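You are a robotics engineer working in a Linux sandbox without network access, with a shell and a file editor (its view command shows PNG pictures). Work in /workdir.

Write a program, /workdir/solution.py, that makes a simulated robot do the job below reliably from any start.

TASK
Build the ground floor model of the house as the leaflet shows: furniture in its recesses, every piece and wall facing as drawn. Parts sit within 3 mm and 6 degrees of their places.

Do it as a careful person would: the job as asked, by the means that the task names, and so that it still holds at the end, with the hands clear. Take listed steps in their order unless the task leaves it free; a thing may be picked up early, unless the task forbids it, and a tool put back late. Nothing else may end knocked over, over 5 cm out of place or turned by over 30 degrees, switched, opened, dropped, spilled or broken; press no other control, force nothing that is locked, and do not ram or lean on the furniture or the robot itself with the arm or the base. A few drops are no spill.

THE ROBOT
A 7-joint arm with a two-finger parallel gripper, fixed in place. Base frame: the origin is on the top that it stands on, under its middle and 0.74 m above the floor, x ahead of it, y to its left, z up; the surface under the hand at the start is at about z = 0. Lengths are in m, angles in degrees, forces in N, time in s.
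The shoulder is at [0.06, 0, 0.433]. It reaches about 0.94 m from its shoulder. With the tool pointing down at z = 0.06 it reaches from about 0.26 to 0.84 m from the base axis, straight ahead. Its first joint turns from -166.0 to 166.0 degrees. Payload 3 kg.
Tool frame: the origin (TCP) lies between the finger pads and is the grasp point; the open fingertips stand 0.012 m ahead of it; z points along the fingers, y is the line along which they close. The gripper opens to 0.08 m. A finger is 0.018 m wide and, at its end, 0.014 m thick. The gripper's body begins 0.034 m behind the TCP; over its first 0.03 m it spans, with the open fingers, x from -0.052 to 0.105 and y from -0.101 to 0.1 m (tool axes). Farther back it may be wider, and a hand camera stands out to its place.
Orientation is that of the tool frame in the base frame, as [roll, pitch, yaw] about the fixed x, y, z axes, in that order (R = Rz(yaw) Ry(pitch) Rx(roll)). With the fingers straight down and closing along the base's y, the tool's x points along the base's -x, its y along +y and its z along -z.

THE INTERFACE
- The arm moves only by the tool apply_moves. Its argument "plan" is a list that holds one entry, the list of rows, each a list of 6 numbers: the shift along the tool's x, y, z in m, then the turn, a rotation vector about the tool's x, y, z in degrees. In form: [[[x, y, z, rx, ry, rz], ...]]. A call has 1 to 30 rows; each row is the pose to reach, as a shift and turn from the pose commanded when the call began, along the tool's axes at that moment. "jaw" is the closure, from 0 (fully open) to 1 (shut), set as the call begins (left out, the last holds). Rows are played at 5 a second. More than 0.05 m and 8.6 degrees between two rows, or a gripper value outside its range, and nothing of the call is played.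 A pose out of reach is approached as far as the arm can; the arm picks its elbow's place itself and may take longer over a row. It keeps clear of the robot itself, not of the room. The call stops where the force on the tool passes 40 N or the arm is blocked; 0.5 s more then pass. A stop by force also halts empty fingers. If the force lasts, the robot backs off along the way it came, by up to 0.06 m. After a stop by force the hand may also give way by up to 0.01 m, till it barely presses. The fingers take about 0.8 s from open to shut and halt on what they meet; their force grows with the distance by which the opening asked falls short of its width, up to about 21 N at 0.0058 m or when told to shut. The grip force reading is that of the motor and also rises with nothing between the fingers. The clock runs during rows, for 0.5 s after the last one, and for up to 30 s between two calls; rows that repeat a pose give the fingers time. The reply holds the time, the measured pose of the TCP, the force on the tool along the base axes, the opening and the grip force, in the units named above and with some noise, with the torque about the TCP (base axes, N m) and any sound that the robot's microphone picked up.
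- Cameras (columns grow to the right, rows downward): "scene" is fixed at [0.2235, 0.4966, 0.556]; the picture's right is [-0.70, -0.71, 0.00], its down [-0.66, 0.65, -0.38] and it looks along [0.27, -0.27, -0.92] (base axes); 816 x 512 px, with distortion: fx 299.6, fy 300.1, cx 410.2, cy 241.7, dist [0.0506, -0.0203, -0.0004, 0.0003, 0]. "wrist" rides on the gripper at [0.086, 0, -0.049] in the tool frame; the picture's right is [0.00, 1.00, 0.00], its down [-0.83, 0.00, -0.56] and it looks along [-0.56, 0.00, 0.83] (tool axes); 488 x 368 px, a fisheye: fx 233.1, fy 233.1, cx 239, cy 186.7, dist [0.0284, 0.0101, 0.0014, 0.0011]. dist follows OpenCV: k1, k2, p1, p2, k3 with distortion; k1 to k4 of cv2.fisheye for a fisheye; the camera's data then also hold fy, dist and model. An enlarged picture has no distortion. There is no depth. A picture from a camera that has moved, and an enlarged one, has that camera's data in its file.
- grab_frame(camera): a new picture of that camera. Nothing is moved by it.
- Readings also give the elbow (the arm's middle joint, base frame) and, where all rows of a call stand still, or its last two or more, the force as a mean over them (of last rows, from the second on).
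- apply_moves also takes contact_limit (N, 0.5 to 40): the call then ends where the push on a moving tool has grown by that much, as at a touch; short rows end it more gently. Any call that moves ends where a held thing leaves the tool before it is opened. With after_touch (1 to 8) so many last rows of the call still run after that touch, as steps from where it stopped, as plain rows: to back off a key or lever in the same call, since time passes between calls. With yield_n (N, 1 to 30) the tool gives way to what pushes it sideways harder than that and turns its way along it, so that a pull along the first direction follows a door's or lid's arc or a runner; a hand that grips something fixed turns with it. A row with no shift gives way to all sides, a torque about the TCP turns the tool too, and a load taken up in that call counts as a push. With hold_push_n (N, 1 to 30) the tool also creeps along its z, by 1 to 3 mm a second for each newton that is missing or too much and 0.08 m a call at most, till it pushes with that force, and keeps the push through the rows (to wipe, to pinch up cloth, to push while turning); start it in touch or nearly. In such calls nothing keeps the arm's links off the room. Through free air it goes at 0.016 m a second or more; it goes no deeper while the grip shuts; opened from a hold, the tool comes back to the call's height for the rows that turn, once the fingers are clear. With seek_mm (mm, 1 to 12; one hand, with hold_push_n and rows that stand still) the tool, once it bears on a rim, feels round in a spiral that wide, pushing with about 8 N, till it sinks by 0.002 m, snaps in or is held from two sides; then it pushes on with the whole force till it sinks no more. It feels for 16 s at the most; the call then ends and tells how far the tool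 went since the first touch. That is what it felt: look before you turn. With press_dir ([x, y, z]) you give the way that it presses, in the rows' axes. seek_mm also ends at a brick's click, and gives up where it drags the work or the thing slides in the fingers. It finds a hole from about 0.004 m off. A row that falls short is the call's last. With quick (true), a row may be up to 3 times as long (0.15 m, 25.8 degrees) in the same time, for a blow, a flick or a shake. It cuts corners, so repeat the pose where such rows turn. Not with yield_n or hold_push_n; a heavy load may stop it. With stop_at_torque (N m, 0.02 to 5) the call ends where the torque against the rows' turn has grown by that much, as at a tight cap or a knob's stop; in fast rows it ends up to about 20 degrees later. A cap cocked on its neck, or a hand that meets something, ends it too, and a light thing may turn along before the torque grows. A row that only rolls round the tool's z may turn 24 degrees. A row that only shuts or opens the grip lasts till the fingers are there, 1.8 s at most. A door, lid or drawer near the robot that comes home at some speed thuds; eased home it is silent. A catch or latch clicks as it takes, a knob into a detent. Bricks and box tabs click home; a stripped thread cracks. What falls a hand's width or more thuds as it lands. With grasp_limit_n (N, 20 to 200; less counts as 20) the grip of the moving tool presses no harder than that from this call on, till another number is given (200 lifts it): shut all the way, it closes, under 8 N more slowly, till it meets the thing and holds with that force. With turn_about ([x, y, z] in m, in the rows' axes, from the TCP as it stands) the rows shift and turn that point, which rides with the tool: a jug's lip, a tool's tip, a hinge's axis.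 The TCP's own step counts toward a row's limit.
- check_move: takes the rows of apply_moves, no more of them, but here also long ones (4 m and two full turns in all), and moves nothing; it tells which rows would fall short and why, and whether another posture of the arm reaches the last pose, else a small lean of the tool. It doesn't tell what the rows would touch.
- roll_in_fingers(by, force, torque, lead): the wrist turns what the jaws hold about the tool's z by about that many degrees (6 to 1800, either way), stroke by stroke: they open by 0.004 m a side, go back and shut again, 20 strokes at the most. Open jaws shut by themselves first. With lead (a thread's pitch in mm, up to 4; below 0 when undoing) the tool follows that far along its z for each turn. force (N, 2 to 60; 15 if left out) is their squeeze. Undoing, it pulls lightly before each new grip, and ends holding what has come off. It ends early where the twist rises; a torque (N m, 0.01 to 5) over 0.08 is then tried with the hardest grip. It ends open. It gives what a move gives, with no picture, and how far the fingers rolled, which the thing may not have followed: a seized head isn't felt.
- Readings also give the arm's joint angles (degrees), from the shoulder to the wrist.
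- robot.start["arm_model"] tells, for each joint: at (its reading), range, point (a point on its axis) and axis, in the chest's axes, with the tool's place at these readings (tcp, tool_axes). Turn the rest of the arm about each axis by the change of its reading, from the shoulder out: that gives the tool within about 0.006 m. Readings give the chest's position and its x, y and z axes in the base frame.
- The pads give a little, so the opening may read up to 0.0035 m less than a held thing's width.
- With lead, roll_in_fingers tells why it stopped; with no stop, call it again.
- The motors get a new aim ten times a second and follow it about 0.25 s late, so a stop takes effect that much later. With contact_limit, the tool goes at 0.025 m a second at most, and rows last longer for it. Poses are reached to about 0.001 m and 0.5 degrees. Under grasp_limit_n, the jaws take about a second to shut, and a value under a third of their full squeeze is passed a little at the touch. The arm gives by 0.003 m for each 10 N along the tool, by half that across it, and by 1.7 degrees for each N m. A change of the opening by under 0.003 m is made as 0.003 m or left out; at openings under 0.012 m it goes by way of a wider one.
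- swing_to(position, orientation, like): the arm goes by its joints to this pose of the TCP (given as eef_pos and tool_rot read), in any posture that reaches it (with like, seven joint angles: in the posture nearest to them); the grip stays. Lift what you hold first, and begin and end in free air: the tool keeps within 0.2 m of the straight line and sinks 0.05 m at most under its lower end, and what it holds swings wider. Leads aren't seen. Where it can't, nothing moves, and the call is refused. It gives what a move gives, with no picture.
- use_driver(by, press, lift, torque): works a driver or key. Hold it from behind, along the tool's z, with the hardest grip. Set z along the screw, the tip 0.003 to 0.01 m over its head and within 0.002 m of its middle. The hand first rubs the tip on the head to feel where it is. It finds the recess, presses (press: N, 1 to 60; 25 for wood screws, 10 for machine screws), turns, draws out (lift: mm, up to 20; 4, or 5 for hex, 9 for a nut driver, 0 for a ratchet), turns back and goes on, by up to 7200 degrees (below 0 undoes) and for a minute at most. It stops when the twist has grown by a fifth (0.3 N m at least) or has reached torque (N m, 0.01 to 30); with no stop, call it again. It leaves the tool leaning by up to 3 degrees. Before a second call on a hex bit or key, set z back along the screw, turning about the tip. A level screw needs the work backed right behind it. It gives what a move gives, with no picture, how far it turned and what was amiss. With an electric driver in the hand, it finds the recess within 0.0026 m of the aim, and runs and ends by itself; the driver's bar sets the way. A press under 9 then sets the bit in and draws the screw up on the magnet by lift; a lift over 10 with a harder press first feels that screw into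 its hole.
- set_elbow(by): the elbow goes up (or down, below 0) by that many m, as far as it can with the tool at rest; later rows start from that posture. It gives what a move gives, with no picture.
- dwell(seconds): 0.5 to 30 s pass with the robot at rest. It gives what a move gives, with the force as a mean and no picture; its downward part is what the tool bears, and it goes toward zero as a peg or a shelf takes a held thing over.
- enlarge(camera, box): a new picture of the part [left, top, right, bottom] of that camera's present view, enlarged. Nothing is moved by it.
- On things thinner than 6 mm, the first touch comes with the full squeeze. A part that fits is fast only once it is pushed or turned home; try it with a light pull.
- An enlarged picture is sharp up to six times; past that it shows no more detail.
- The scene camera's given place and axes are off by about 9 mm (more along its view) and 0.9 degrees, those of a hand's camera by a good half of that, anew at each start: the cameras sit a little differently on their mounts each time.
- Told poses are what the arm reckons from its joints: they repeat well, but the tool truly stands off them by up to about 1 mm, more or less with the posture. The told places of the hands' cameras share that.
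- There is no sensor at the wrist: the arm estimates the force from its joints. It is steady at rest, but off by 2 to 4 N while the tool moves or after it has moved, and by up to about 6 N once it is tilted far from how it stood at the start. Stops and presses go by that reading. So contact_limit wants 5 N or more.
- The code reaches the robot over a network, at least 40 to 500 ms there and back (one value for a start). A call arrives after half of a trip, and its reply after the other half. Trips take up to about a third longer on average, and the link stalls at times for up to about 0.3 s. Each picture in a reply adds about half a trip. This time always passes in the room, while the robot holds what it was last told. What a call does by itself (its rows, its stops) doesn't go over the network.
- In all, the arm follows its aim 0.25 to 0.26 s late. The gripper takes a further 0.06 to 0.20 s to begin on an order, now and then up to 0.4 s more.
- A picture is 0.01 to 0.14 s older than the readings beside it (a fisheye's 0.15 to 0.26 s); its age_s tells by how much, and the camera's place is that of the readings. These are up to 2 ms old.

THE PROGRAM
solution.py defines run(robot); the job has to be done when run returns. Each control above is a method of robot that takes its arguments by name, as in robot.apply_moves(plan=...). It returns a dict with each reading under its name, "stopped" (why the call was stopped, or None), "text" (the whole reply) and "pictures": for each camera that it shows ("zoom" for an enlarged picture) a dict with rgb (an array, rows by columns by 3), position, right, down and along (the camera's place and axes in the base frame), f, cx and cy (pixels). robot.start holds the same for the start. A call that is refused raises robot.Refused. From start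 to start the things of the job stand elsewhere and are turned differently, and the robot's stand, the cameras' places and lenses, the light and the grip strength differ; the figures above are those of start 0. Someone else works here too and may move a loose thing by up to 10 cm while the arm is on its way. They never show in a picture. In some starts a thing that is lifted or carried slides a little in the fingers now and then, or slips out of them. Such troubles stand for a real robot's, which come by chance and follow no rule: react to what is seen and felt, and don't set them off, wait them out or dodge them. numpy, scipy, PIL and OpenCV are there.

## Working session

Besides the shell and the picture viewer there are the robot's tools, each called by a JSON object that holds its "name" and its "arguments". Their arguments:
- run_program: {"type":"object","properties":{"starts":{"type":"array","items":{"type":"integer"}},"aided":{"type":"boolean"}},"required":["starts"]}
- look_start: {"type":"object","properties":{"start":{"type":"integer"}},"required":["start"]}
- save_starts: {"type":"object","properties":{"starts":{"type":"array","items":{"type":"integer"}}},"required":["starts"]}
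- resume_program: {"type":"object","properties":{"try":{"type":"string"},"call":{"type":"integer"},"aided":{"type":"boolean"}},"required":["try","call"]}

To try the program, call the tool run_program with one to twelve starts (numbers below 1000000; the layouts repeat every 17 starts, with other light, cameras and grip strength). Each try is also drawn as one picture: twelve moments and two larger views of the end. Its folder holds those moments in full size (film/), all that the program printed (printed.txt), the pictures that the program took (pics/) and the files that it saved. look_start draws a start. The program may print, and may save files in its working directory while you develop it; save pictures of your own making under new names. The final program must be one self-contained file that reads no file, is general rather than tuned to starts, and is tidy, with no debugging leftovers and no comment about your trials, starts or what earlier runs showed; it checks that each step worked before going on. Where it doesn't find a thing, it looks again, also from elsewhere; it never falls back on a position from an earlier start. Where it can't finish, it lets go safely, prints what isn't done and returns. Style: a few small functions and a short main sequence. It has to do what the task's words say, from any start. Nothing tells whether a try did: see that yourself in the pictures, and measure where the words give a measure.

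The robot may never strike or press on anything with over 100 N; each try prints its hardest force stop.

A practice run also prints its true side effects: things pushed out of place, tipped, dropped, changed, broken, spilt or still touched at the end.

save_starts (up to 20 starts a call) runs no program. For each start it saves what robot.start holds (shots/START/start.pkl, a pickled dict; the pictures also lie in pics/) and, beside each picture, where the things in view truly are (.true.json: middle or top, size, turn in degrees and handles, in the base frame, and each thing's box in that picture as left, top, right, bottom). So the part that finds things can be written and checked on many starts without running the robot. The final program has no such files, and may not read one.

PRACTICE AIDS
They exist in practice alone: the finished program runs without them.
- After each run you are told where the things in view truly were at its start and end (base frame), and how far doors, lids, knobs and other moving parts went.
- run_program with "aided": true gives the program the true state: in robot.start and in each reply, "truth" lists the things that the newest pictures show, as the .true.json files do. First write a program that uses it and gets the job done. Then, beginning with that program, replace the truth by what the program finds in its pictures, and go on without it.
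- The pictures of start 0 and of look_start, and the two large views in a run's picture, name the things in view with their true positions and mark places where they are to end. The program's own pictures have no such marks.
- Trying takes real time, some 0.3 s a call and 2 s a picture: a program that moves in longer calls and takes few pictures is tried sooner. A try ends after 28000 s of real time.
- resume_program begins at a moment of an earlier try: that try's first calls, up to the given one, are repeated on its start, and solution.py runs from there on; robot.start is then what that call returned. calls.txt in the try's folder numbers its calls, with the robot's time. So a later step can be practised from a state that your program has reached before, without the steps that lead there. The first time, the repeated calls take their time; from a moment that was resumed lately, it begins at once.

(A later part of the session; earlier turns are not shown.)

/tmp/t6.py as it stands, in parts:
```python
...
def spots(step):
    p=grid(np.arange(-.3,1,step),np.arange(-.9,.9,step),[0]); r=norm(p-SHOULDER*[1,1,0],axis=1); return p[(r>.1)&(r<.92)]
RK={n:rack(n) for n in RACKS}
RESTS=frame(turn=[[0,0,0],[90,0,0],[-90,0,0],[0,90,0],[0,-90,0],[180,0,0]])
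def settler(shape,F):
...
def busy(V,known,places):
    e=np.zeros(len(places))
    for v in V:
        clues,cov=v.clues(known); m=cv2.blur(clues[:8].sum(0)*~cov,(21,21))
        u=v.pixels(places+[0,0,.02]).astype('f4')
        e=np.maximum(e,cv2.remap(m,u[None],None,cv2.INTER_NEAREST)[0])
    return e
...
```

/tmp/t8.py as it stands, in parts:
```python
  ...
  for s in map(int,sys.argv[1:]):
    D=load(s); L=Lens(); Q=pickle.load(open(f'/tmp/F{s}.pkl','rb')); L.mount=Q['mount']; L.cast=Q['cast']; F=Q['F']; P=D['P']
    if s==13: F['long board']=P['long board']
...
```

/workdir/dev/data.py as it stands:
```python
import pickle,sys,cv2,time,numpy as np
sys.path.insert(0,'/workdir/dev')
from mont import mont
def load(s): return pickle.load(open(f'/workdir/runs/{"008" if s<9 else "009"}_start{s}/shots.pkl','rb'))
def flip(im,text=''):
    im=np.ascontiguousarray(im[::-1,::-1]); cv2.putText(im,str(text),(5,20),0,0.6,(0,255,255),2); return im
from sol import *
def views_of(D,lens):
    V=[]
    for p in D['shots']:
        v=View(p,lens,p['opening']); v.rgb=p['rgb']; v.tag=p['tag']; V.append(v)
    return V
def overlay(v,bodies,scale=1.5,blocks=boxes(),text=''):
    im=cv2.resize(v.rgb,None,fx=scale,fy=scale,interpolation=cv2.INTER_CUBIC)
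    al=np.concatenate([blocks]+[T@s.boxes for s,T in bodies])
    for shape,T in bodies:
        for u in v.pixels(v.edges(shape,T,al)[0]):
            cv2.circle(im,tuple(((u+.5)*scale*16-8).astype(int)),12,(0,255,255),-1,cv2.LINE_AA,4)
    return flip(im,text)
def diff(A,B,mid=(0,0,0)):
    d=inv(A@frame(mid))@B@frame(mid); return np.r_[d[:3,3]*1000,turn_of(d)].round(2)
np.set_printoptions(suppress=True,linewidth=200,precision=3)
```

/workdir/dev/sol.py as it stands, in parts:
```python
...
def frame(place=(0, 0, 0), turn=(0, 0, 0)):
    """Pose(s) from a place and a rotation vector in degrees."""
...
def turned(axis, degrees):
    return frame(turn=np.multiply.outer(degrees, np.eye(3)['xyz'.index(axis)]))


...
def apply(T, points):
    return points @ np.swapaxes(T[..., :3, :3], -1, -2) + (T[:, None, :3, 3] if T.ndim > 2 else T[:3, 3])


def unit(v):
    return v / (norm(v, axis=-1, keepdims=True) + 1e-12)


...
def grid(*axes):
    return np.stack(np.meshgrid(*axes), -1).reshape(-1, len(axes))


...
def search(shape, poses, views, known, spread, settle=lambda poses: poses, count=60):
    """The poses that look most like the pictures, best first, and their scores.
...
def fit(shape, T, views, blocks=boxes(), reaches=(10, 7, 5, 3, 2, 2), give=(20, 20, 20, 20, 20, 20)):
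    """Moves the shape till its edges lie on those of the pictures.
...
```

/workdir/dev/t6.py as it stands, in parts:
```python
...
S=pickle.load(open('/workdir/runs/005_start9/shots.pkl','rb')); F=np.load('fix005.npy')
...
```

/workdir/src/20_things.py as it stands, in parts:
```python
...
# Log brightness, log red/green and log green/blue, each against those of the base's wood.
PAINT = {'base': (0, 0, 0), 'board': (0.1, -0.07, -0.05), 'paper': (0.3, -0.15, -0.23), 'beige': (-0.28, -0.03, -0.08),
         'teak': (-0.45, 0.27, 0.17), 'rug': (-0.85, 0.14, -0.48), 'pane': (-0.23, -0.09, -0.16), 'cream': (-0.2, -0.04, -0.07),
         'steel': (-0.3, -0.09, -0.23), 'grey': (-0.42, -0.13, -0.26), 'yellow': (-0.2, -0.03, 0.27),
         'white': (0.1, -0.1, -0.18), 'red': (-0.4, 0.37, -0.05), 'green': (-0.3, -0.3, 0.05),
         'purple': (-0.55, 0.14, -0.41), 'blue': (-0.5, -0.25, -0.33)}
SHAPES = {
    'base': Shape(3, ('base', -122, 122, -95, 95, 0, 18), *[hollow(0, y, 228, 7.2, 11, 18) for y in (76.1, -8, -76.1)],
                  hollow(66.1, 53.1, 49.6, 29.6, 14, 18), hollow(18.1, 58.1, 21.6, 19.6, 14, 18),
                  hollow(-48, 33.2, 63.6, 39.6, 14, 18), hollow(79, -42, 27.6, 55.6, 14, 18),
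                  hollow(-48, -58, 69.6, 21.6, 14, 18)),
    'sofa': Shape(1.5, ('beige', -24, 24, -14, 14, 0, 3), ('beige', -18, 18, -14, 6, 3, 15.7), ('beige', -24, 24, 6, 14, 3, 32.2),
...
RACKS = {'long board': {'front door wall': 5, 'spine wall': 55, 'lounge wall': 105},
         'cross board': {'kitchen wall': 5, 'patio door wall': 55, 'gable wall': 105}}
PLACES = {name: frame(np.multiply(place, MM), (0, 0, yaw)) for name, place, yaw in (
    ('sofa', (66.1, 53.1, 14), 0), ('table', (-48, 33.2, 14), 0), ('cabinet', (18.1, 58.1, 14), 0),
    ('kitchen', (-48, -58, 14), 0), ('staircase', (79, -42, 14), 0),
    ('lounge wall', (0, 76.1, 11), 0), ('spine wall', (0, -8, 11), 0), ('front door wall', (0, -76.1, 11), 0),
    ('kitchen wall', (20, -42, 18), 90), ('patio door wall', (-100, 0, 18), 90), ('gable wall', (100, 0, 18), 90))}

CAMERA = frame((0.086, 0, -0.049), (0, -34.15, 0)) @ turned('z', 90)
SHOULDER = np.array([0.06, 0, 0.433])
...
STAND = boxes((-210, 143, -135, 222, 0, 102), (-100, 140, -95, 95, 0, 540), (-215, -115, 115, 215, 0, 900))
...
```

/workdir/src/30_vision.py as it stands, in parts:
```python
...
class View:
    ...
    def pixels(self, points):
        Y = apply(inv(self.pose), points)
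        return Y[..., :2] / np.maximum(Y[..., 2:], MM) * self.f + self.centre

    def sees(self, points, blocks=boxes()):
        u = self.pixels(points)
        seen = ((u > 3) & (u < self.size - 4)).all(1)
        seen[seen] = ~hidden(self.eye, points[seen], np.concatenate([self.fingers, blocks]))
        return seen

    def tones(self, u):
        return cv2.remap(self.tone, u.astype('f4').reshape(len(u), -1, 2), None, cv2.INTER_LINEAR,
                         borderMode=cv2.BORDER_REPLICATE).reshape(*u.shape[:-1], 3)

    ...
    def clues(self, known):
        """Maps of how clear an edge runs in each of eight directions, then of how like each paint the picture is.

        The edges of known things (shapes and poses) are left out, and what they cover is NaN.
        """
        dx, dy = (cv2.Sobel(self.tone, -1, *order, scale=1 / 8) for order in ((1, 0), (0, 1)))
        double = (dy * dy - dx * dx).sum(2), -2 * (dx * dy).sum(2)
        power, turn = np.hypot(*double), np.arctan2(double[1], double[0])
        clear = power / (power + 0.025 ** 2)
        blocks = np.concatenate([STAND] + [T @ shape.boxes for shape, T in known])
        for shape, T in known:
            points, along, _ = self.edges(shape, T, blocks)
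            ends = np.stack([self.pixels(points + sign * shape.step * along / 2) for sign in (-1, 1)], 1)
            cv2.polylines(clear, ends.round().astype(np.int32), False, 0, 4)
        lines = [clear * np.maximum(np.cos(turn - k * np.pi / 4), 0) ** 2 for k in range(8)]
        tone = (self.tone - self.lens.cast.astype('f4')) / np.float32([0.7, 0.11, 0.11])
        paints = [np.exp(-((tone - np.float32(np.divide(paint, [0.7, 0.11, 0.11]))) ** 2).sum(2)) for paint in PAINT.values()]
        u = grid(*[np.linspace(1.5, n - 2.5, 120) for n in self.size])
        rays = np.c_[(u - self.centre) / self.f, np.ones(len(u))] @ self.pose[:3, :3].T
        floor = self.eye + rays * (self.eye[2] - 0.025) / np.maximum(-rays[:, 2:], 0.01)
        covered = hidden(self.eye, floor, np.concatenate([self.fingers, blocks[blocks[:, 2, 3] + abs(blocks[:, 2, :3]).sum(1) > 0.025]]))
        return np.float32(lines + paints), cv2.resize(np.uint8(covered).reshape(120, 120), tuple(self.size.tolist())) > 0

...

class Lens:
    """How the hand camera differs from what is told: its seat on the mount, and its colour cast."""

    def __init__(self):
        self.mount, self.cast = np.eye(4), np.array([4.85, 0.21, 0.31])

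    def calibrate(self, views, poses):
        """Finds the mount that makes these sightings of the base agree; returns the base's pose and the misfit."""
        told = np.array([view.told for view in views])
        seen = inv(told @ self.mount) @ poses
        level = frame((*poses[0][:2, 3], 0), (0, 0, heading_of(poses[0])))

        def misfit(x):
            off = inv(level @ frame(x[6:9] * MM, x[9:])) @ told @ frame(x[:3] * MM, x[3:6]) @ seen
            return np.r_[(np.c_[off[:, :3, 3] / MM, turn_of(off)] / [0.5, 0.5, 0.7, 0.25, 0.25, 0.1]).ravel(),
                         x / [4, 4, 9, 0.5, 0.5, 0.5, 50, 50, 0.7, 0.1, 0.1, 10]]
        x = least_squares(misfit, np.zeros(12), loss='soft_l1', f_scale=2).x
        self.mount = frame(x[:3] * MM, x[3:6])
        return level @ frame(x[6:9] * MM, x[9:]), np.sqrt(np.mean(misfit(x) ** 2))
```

```bash
cd /workdir && python3 - <<'E'
s=open('src/20_things.py').read()
a=s.index("PAINT = {"); b=s.index("SHAPES = {")
s=s[:a]+"""PAINT = {'base': (0, 0, 0), 'board': (0.1, -0.07, -0.05), 'paper': (0.3, -0.15, -0.23), 'beige': (-0.23, -0.04, -0.09),
         'teak': (-0.5, 0.27, 0.17), 'rug': (-0.85, 0.13, -0.42), 'pane': (-0.25, -0.12, -0.17), 'cream': (-0.22, -0.04, -0.08),
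         'steel': (-0.3, -0.12, -0.26), 'grey': (-0.44, -0.14, -0.27), 'yellow': (-0.1, -0.05, 0.25),
         'white': (0.2, -0.12, -0.21), 'red': (-0.4, 0.36, -0.07), 'green': (-0.35, -0.31, 0.03),
         'purple': (-0.52, 0.11, -0.4), 'blue': (-0.4, -0.24, -0.34)}
# Scales a difference of tones by how much light and shade change it.
SHADE = np.float32([[1.8, 0, 0], [4.5, 9, 0], [1.5, -3.5, 6]])
"""+s[b:]
s=s.replace("CAMERA = frame","""SYMMETRIC = 'table', 'kitchen wall'

CAMERA = frame""").replace("(100, 0, 18), 90))}\n\nSYMM","(100, 0, 18), 90))}\nSYMM")
open('src/20_things.py','w').write(s)
s=open('src/30_vision.py').read()
old=s[s.index("        tone = (self.tone - self.lens.cast"):s.index("        u = grid(*[np.linspace(1.5")]
s=s.replace(old,"""        tone = (self.tone - np.float32(self.lens.cast)) @ SHADE
        paints = [np.exp(-((tone - np.float32(paint) @ SHADE) ** 2).sum(2)) for paint in PAINT.values()]
""")
s=s.replace("class Lens:",'''def colouring(shape, T, views, blocks):
    """How well the pictures show the shape's paints; a paint with little area counts for more."""
    points, normals, likes, tints = apply(T, shape.faces), shape.normals @ T[:3, :3].T, [[]], [np.zeros(0, int)]
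    for view in views:
        seen = (normals * unit(view.eye - points)).sum(1) > 0.2
        seen[seen] = view.sees(points[seen], np.concatenate([blocks, T @ shape.boxes]))
        if seen.any():
            tints.append(shape.tints[seen])
            off = view.tones(view.pixels(points[seen, None]))[:, 0] - view.lens.cast - np.array([*PAINT.values()])[tints[-1]]
            likes.append(np.exp(-0.6 * ((off @ SHADE) ** 2).sum(1)))
    tints = np.concatenate(tints)
    weights = np.bincount(tints)[tints] ** -0.6
    return np.concatenate(likes) @ weights / (weights.sum() + 1e-9)


class Lens:''')
open('src/30_vision.py','w').write(s)
E
./build; sed -i "s#/tmp/F{s}#/workdir/dev/F{s}#" /tmp/t6.py /tmp/t8.py; sed -i "s/e>0.2/e>0.5/" /tmp/t6.py; time dev/par /tmp/t6.py
```

```text
0 526 | sof 1.42 0.25/0.28 519 | tab 1.43 0.33/0.00 3 | cab 1.66 0.27/0.28 624 | kit 1.50 0.36/0.00 1 | sta 1.02 0.30/0.24 3 14
1 749 | sof 0.97 0.33/0.00 1 | tab 1.67 0.31/0.00 2 | cab 1.52 0.30/0.27 0 | kit 1.16 0.33/0.23 1 | sta 1.34 0.25/0.24 3 14
2 775 | sof 0.69 0.25/0.22 5 | tab 1.19 0.30/0.00 5 | cab 1.11 0.22/0.24 785 | kit 1.56 0.32/0.29 1 | sta 1.54 0.37/0.00 19 15
3 455 | sof 1.40 0.31/0.27 2 | tab 1.36 0.31/0.00 2 | cab 1.59 0.24/0.25 552 | kit 0.95 0.30/0.27 7 | sta 1.33 0.28/0.27 1 14
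4 535 | sof 0.96 0.32/0.27 3 | tab 1.22 0.32/0.00 1 | cab 1.58 0.28/0.26 0 | kit 1.39 0.26/0.24 1 | sta 1.17 0.35/0.00 3 13
5 535 | sof 1.29 0.28/0.00 1 | tab 1.45 0.32/0.00 1 | cab 1.69 0.30/0.25 0 | kit 1.47 0.32/0.00 4 | sta 0.83 0.20/0.00 3 14
6 1846 | sof 1.34 0.31/0.00 2 | tab 1.07 0.26/0.00 1 | cab 1.68 0.21/0.19 2 | kit 1.42 0.34/0.28 1 | sta 0.75 0.26/0.27 718 21
7 432 | sof 1.12 0.26/0.28 537 | tab 1.26 0.31/0.00 2 | cab 1.62 0.24/0.23 2 | kit 1.21 0.31/0.26 1 | sta 0.68 0.18/0.19 35 14
8 795 | sof 0.80 0.00/0.33 467 | tab 1.36 0.27/0.00 1 | cab 1.46 0.29/0.00 1 | kit 1.05 0.22/0.24 421 | sta 1.52 0.33/0.30 4 16
9 713 | sof 0.90 0.35/0.00 0 | tab 1.36 0.26/0.00 3 | cab 1.53 0.29/0.18 1 | kit 1.42 0.38/0.00 0 | sta 0.85 0.24/0.27 630 15
10 538 | sof 1.14 0.29/0.27 2 | tab 0.98 0.23/0.00 3 | cab 1.59 0.34/0.27 1 | kit 1.35 0.30/0.30 0 | sta 0.78 0.00/0.39 612 13
11 488 | sof 1.30 0.30/0.00 4 | tab 1.18 0.34/0.00 1 | cab 1.49 0.34/0.25 2 | kit 1.37 0.22/0.24 510 | sta 1.33 0.25/0.00 3 14
12 481 | sof 0.85 0.00/0.33 492 | tab 1.47 0.28/0.00 3 | cab 1.11 0.24/0.27 583 | kit 1.30 0.24/0.27 336 | sta 1.08 0.21/0.25 1020 13
13 578 | sof 1.31 0.33/0.00 3 | tab 0.94 0.29/0.00 4 | cab 1.53 0.30/0.27 1 | kit 1.10 0.22/0.23 597 | sta 1.02 0.00/0.23 583 13
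14 703 | sof 1.25 0.35/0.29 2 | tab 1.31 0.30/0.00 1 | cab 1.56 0.25/0.26 597 | kit 1.37 0.29/0.22 1 | sta 0.87 0.21/0.00 3 14
15 517 | sof 1.34 0.33/0.00 1 | tab 1.41 0.34/0.00 1 | cab 1.37 0.00/0.25 449 | kit 1.28 0.31/0.28 1 | sta 1.35 0.34/0.00 0 14
16 556 | sof 0.94 0.28/0.26 1 | tab 1.32 0.31/0.00 1 | cab 1.11 0.23/0.23 588 | kit 1.45 0.23/0.29 447 | sta 1.15 0.00/0.30 564 15
real	2m16.577s
user	4m1.254s
sys	0m6.755s
```

```bash
cd /workdir && cat > /tmp/t10.py <<'E'
import sys; sys.path.insert(0,'/workdir/dev'); sys.path.insert(0,'/tmp')
from t6 import *
ims=[]
for s,n in ((0,'sofa'),(6,'staircase'),(8,'sofa'),(9,'staircase'),(10,'staircase'),(11,'kitchen'),(12,'sofa'),(12,'staircase'),(13,'kitchen'),(16,'kitchen'),(16,'staircase'),(15,'cabinet')):
    D=load(s); L=Lens(); Q=pickle.load(open(f'dev/F{s}.pkl','rb')); L.mount=Q['mount']; L.cast=Q['cast']; F=Q['F']; P=D['P']
    if s==13: F['long board']=P['long board']
    A=views_of(D,L); V=[v for v in A if v.tag=='survey']
    known=[(RK.get(n_,SHAPES[n_]),T) for n_,T in F.items()]
    pl=spots(.012); pl=pl[np.min([norm(pl-F[n_][:3,3],axis=1) for n_ in ('base',*RACKS)],0)<.3]
    e=busy(V,known,pl); pl=pl[e>0.5]; S=SHAPES[n]
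    turns=(turned('z',np.arange(0,360,20.))[:,None]@RESTS[:5]).reshape(-1,4,4)
    poses=(frame(pl)[:,None]@turns@frame(-S.middle)).reshape(-1,4,4)
    T,sc=search(S,poses,V,known,(6,6,0,6,6,10),settler(S,F))
    c=apply(T[0],S.middle); print(s,n,c,apply(inv(F['leaflet']),c))
    v=min(V,key=lambda v:norm(v.pixels(c)-v.centre)); u=v.pixels(c).astype(int)
    im=v.rgb.copy()
    for p in v.pixels(apply(T[0],S.edges)): cv2.circle(im,tuple(p.astype(int)),0,(0,255,255))
    im=np.pad(im,((110,110),(110,110),(0,0)))[u[1]:u[1]+220,u[0]:u[0]+220]
    ims.append(flip(cv2.resize(im,(300,300)),f'{s} {n}'))
cv2.imwrite('pics/a.png',np.vstack([np.hstack(ims[i:i+4]) for i in (0,4,8)])[...,::-1])
E
python3 /tmp/t10.py
```

```text
0 sofa [0.404 0.513 0.018] [-0.017  0.02   0.03 ]
6 staircase [0.881 0.199 0.034] [ 0.403 -0.282 -0.108]
8 sofa [0.391 0.441 0.018] [-0.021  0.014  0.026]
9 staircase [0.267 0.556 0.022] [-0.199  0.065  0.056]
10 staircase [0.298 0.565 0.027] [-0.2    0.095  0.078]
11 kitchen [0.616 0.485 0.021] [0.137 0.01  0.025]
12 sofa [0.334 0.492 0.018] [-0.149  0.013  0.026]
12 staircase [-0.159  0.299  0.027] [-0.646 -0.153 -0.047]
13 kitchen [0.243 0.161 0.022] [-0.233 -0.299 -0.134]
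16 kitchen [0.648 0.494 0.02 ] [0.129 0.011 0.024]
16 staircase [0.316 0.546 0.026] [-0.202  0.06   0.061]
15 cabinet [0.171 0.726 0.023] [-0.261 -0.278 -0.129]
```

View /workdir/pics/a.png

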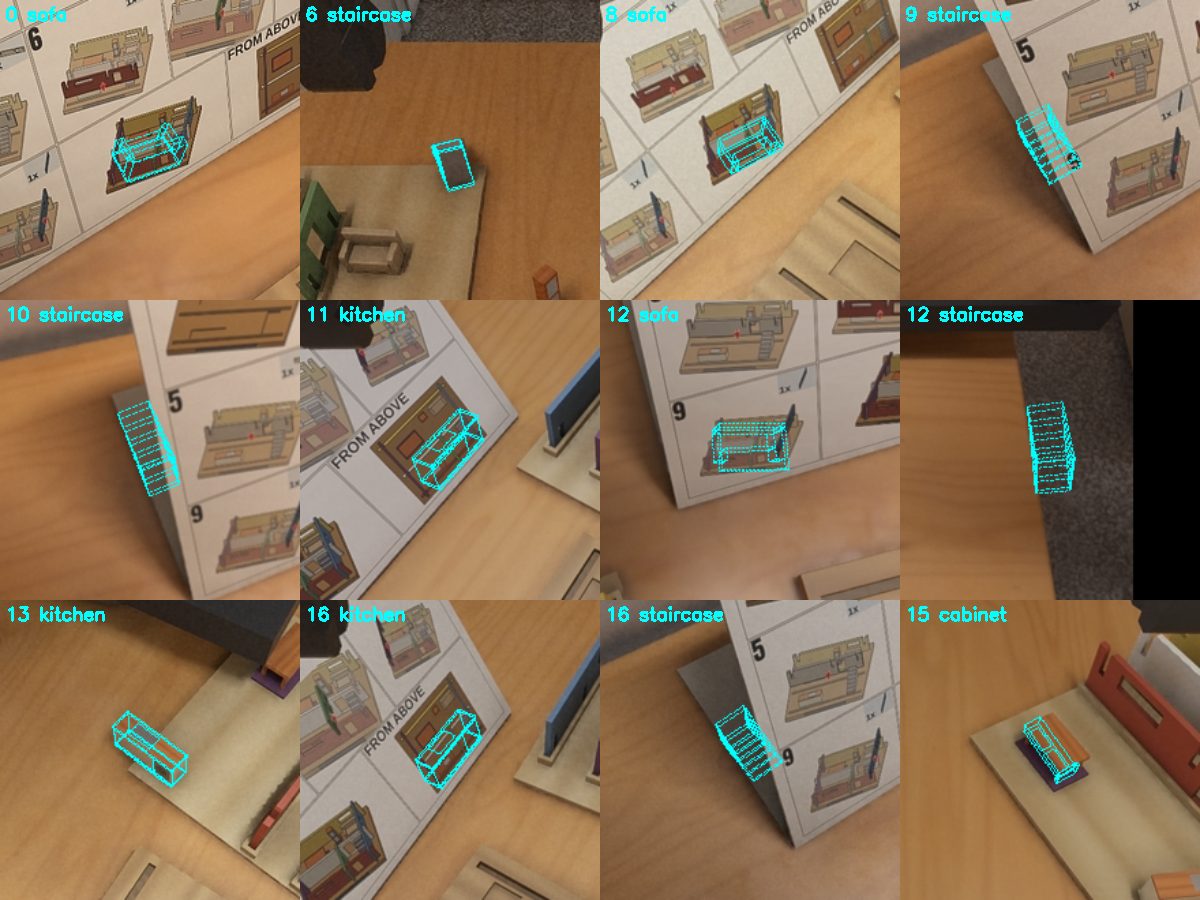

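```bash
cd /workdir && cat > /tmp/t11.py <<'E'
import sys; sys.path.insert(0,'/workdir/dev'); sys.path.insert(0,'/tmp')
from t6 import *
for s in map(int,sys.argv[1:]):
    if s%2: continue
    D=load(s); L=Lens(); Q=pickle.load(open(f'dev/F{s}.pkl','rb')); L.mount=Q['mount']; L.cast=Q['cast']; F=Q['F']; P=D['P']
    A=views_of(D,L); out=[s]; t=time.time(); R={}
    known=[(RK.get(n,SHAPES[n]),T) for n,T in F.items()]; blocks=np.concatenate([STAND]+[T@a.boxes for a,T in known])
    for m in list(PLACES)[:5]:
      c=apply(P[m],SHAPES[m].middle); V=[v for v in A if v.tag==m]; out+=['|',m[:3]]
      for n in list(PLACES)[:5]:
        S=SHAPES[n]
        turns=(turned('z',np.arange(0,360,15.))[:,None]@RESTS).reshape(-1,4,4)
        turns=np.r_[turns,frame(turn=Rotation.random(300,random_state=0).as_rotvec(degrees=True))]
        poses=(frame(c+[.002,-.003,0]+grid(*[np.arange(-2,3)*.007]*2,[0]))[:,None]@turns@frame(-S.middle)).reshape(-1,4,4)
        T,sc=search(S,poses,V,known,(4,4,0,8,8,8),settler(S,F),count=30)
        f=[fit(S,t_,V,blocks,reaches=(10,7,5,3,2,2)) for t_ in T[:4]]
        f=[(a,q,colouring(S,a,V,blocks)) for a,q in f]
        f.sort(key=lambda a:-a[1]*a[2]**.7)
        out+=[('*' if n==m else '')+'%d,%d'%(f[0][1]*100,f[0][2]*100)]
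    print(*out,round(time.time()-t))
E
time dev/par /tmp/t11.py
```

```text
0 | sof *69,76 20,10 25,36 27,56 36,25 | tab 30,22 *72,70 31,85 29,33 26,1 | cab 21,26 15,24 *65,73 31,37 34,3 | kit 39,50 24,19 37,42 *67,69 39,7 | sta 26,44 27,0 27,29 26,42 *71,74 18
2 | sof *49,68 29,7 37,28 28,55 32,11 | tab 28,47 *68,59 50,57 30,26 22,10 | cab 27,38 21,17 *67,59 28,40 32,9 | kit 42,51 32,19 46,42 *65,68 23,14 | sta 29,37 22,11 22,26 25,37 *65,56 17
4 | sof *49,89 23,0 25,26 26,60 34,15 | tab 22,37 *72,71 47,79 34,28 30,1 | cab 19,33 19,24 *68,72 24,34 33,0 | kit 39,43 27,20 26,49 *71,79 34,17 | sta 32,45 19,2 29,27 24,42 *60,73 17
6 | sof *61,85 28,0 30,29 33,55 21,18 | tab 30,30 *71,64 39,65 27,29 45,3 | cab 27,22 26,20 *72,61 26,31 43,6 | kit 39,47 32,18 49,28 *67,76 21,12 | sta 29,46 19,19 25,33 20,49 *62,89 15
8 | sof *67,77 20,9 22,26 23,57 32,10 | tab 26,4 *74,41 43,33 41,22 24,0 | cab 24,49 19,22 *75,75 26,42 31,7 | kit 38,42 29,13 30,32 *69,60 24,13 | sta 40,35 22,8 22,29 20,44 *64,61 15
10 | sof *54,72 20,10 24,29 25,52 16,33 | tab 19,41 *66,69 43,77 27,34 31,3 | cab 22,60 18,30 *70,68 23,48 19,10 | kit 34,49 30,22 32,52 *63,67 31,8 | sta 26,43 20,4 25,22 24,34 *63,70 18
12 | sof *65,73 27,10 24,34 31,51 32,12 | tab 27,18 *61,59 41,56 32,23 22,4 | cab 27,22 20,21 *58,67 19,45 26,0 | kit 30,54 21,18 23,44 *59,78 29,12 | sta 27,34 20,6 26,23 31,33 *67,81 17
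14 | sof *64,78 32,0 38,25 43,76 60,11 | tab 26,21 *73,53 29,76 31,29 32,2 | cab 28,24 22,18 *71,56 22,30 40,4 | kit 29,46 28,23 48,44 *64,76 45,11 | sta 37,54 27,8 28,34 24,51 *77,52 17
16 | sof *57,87 20,15 29,26 35,63 39,17 | tab 22,31 *69,60 34,78 39,46 28,3 | cab 20,38 22,28 *71,69 24,30 41,3 | kit 39,51 28,18 31,43 *64,74 38,19 | sta 37,28 31,1 29,24 29,36 *73,68 15
real	1m23.229s
user	2m27.612s
sys	0m2.098s
```

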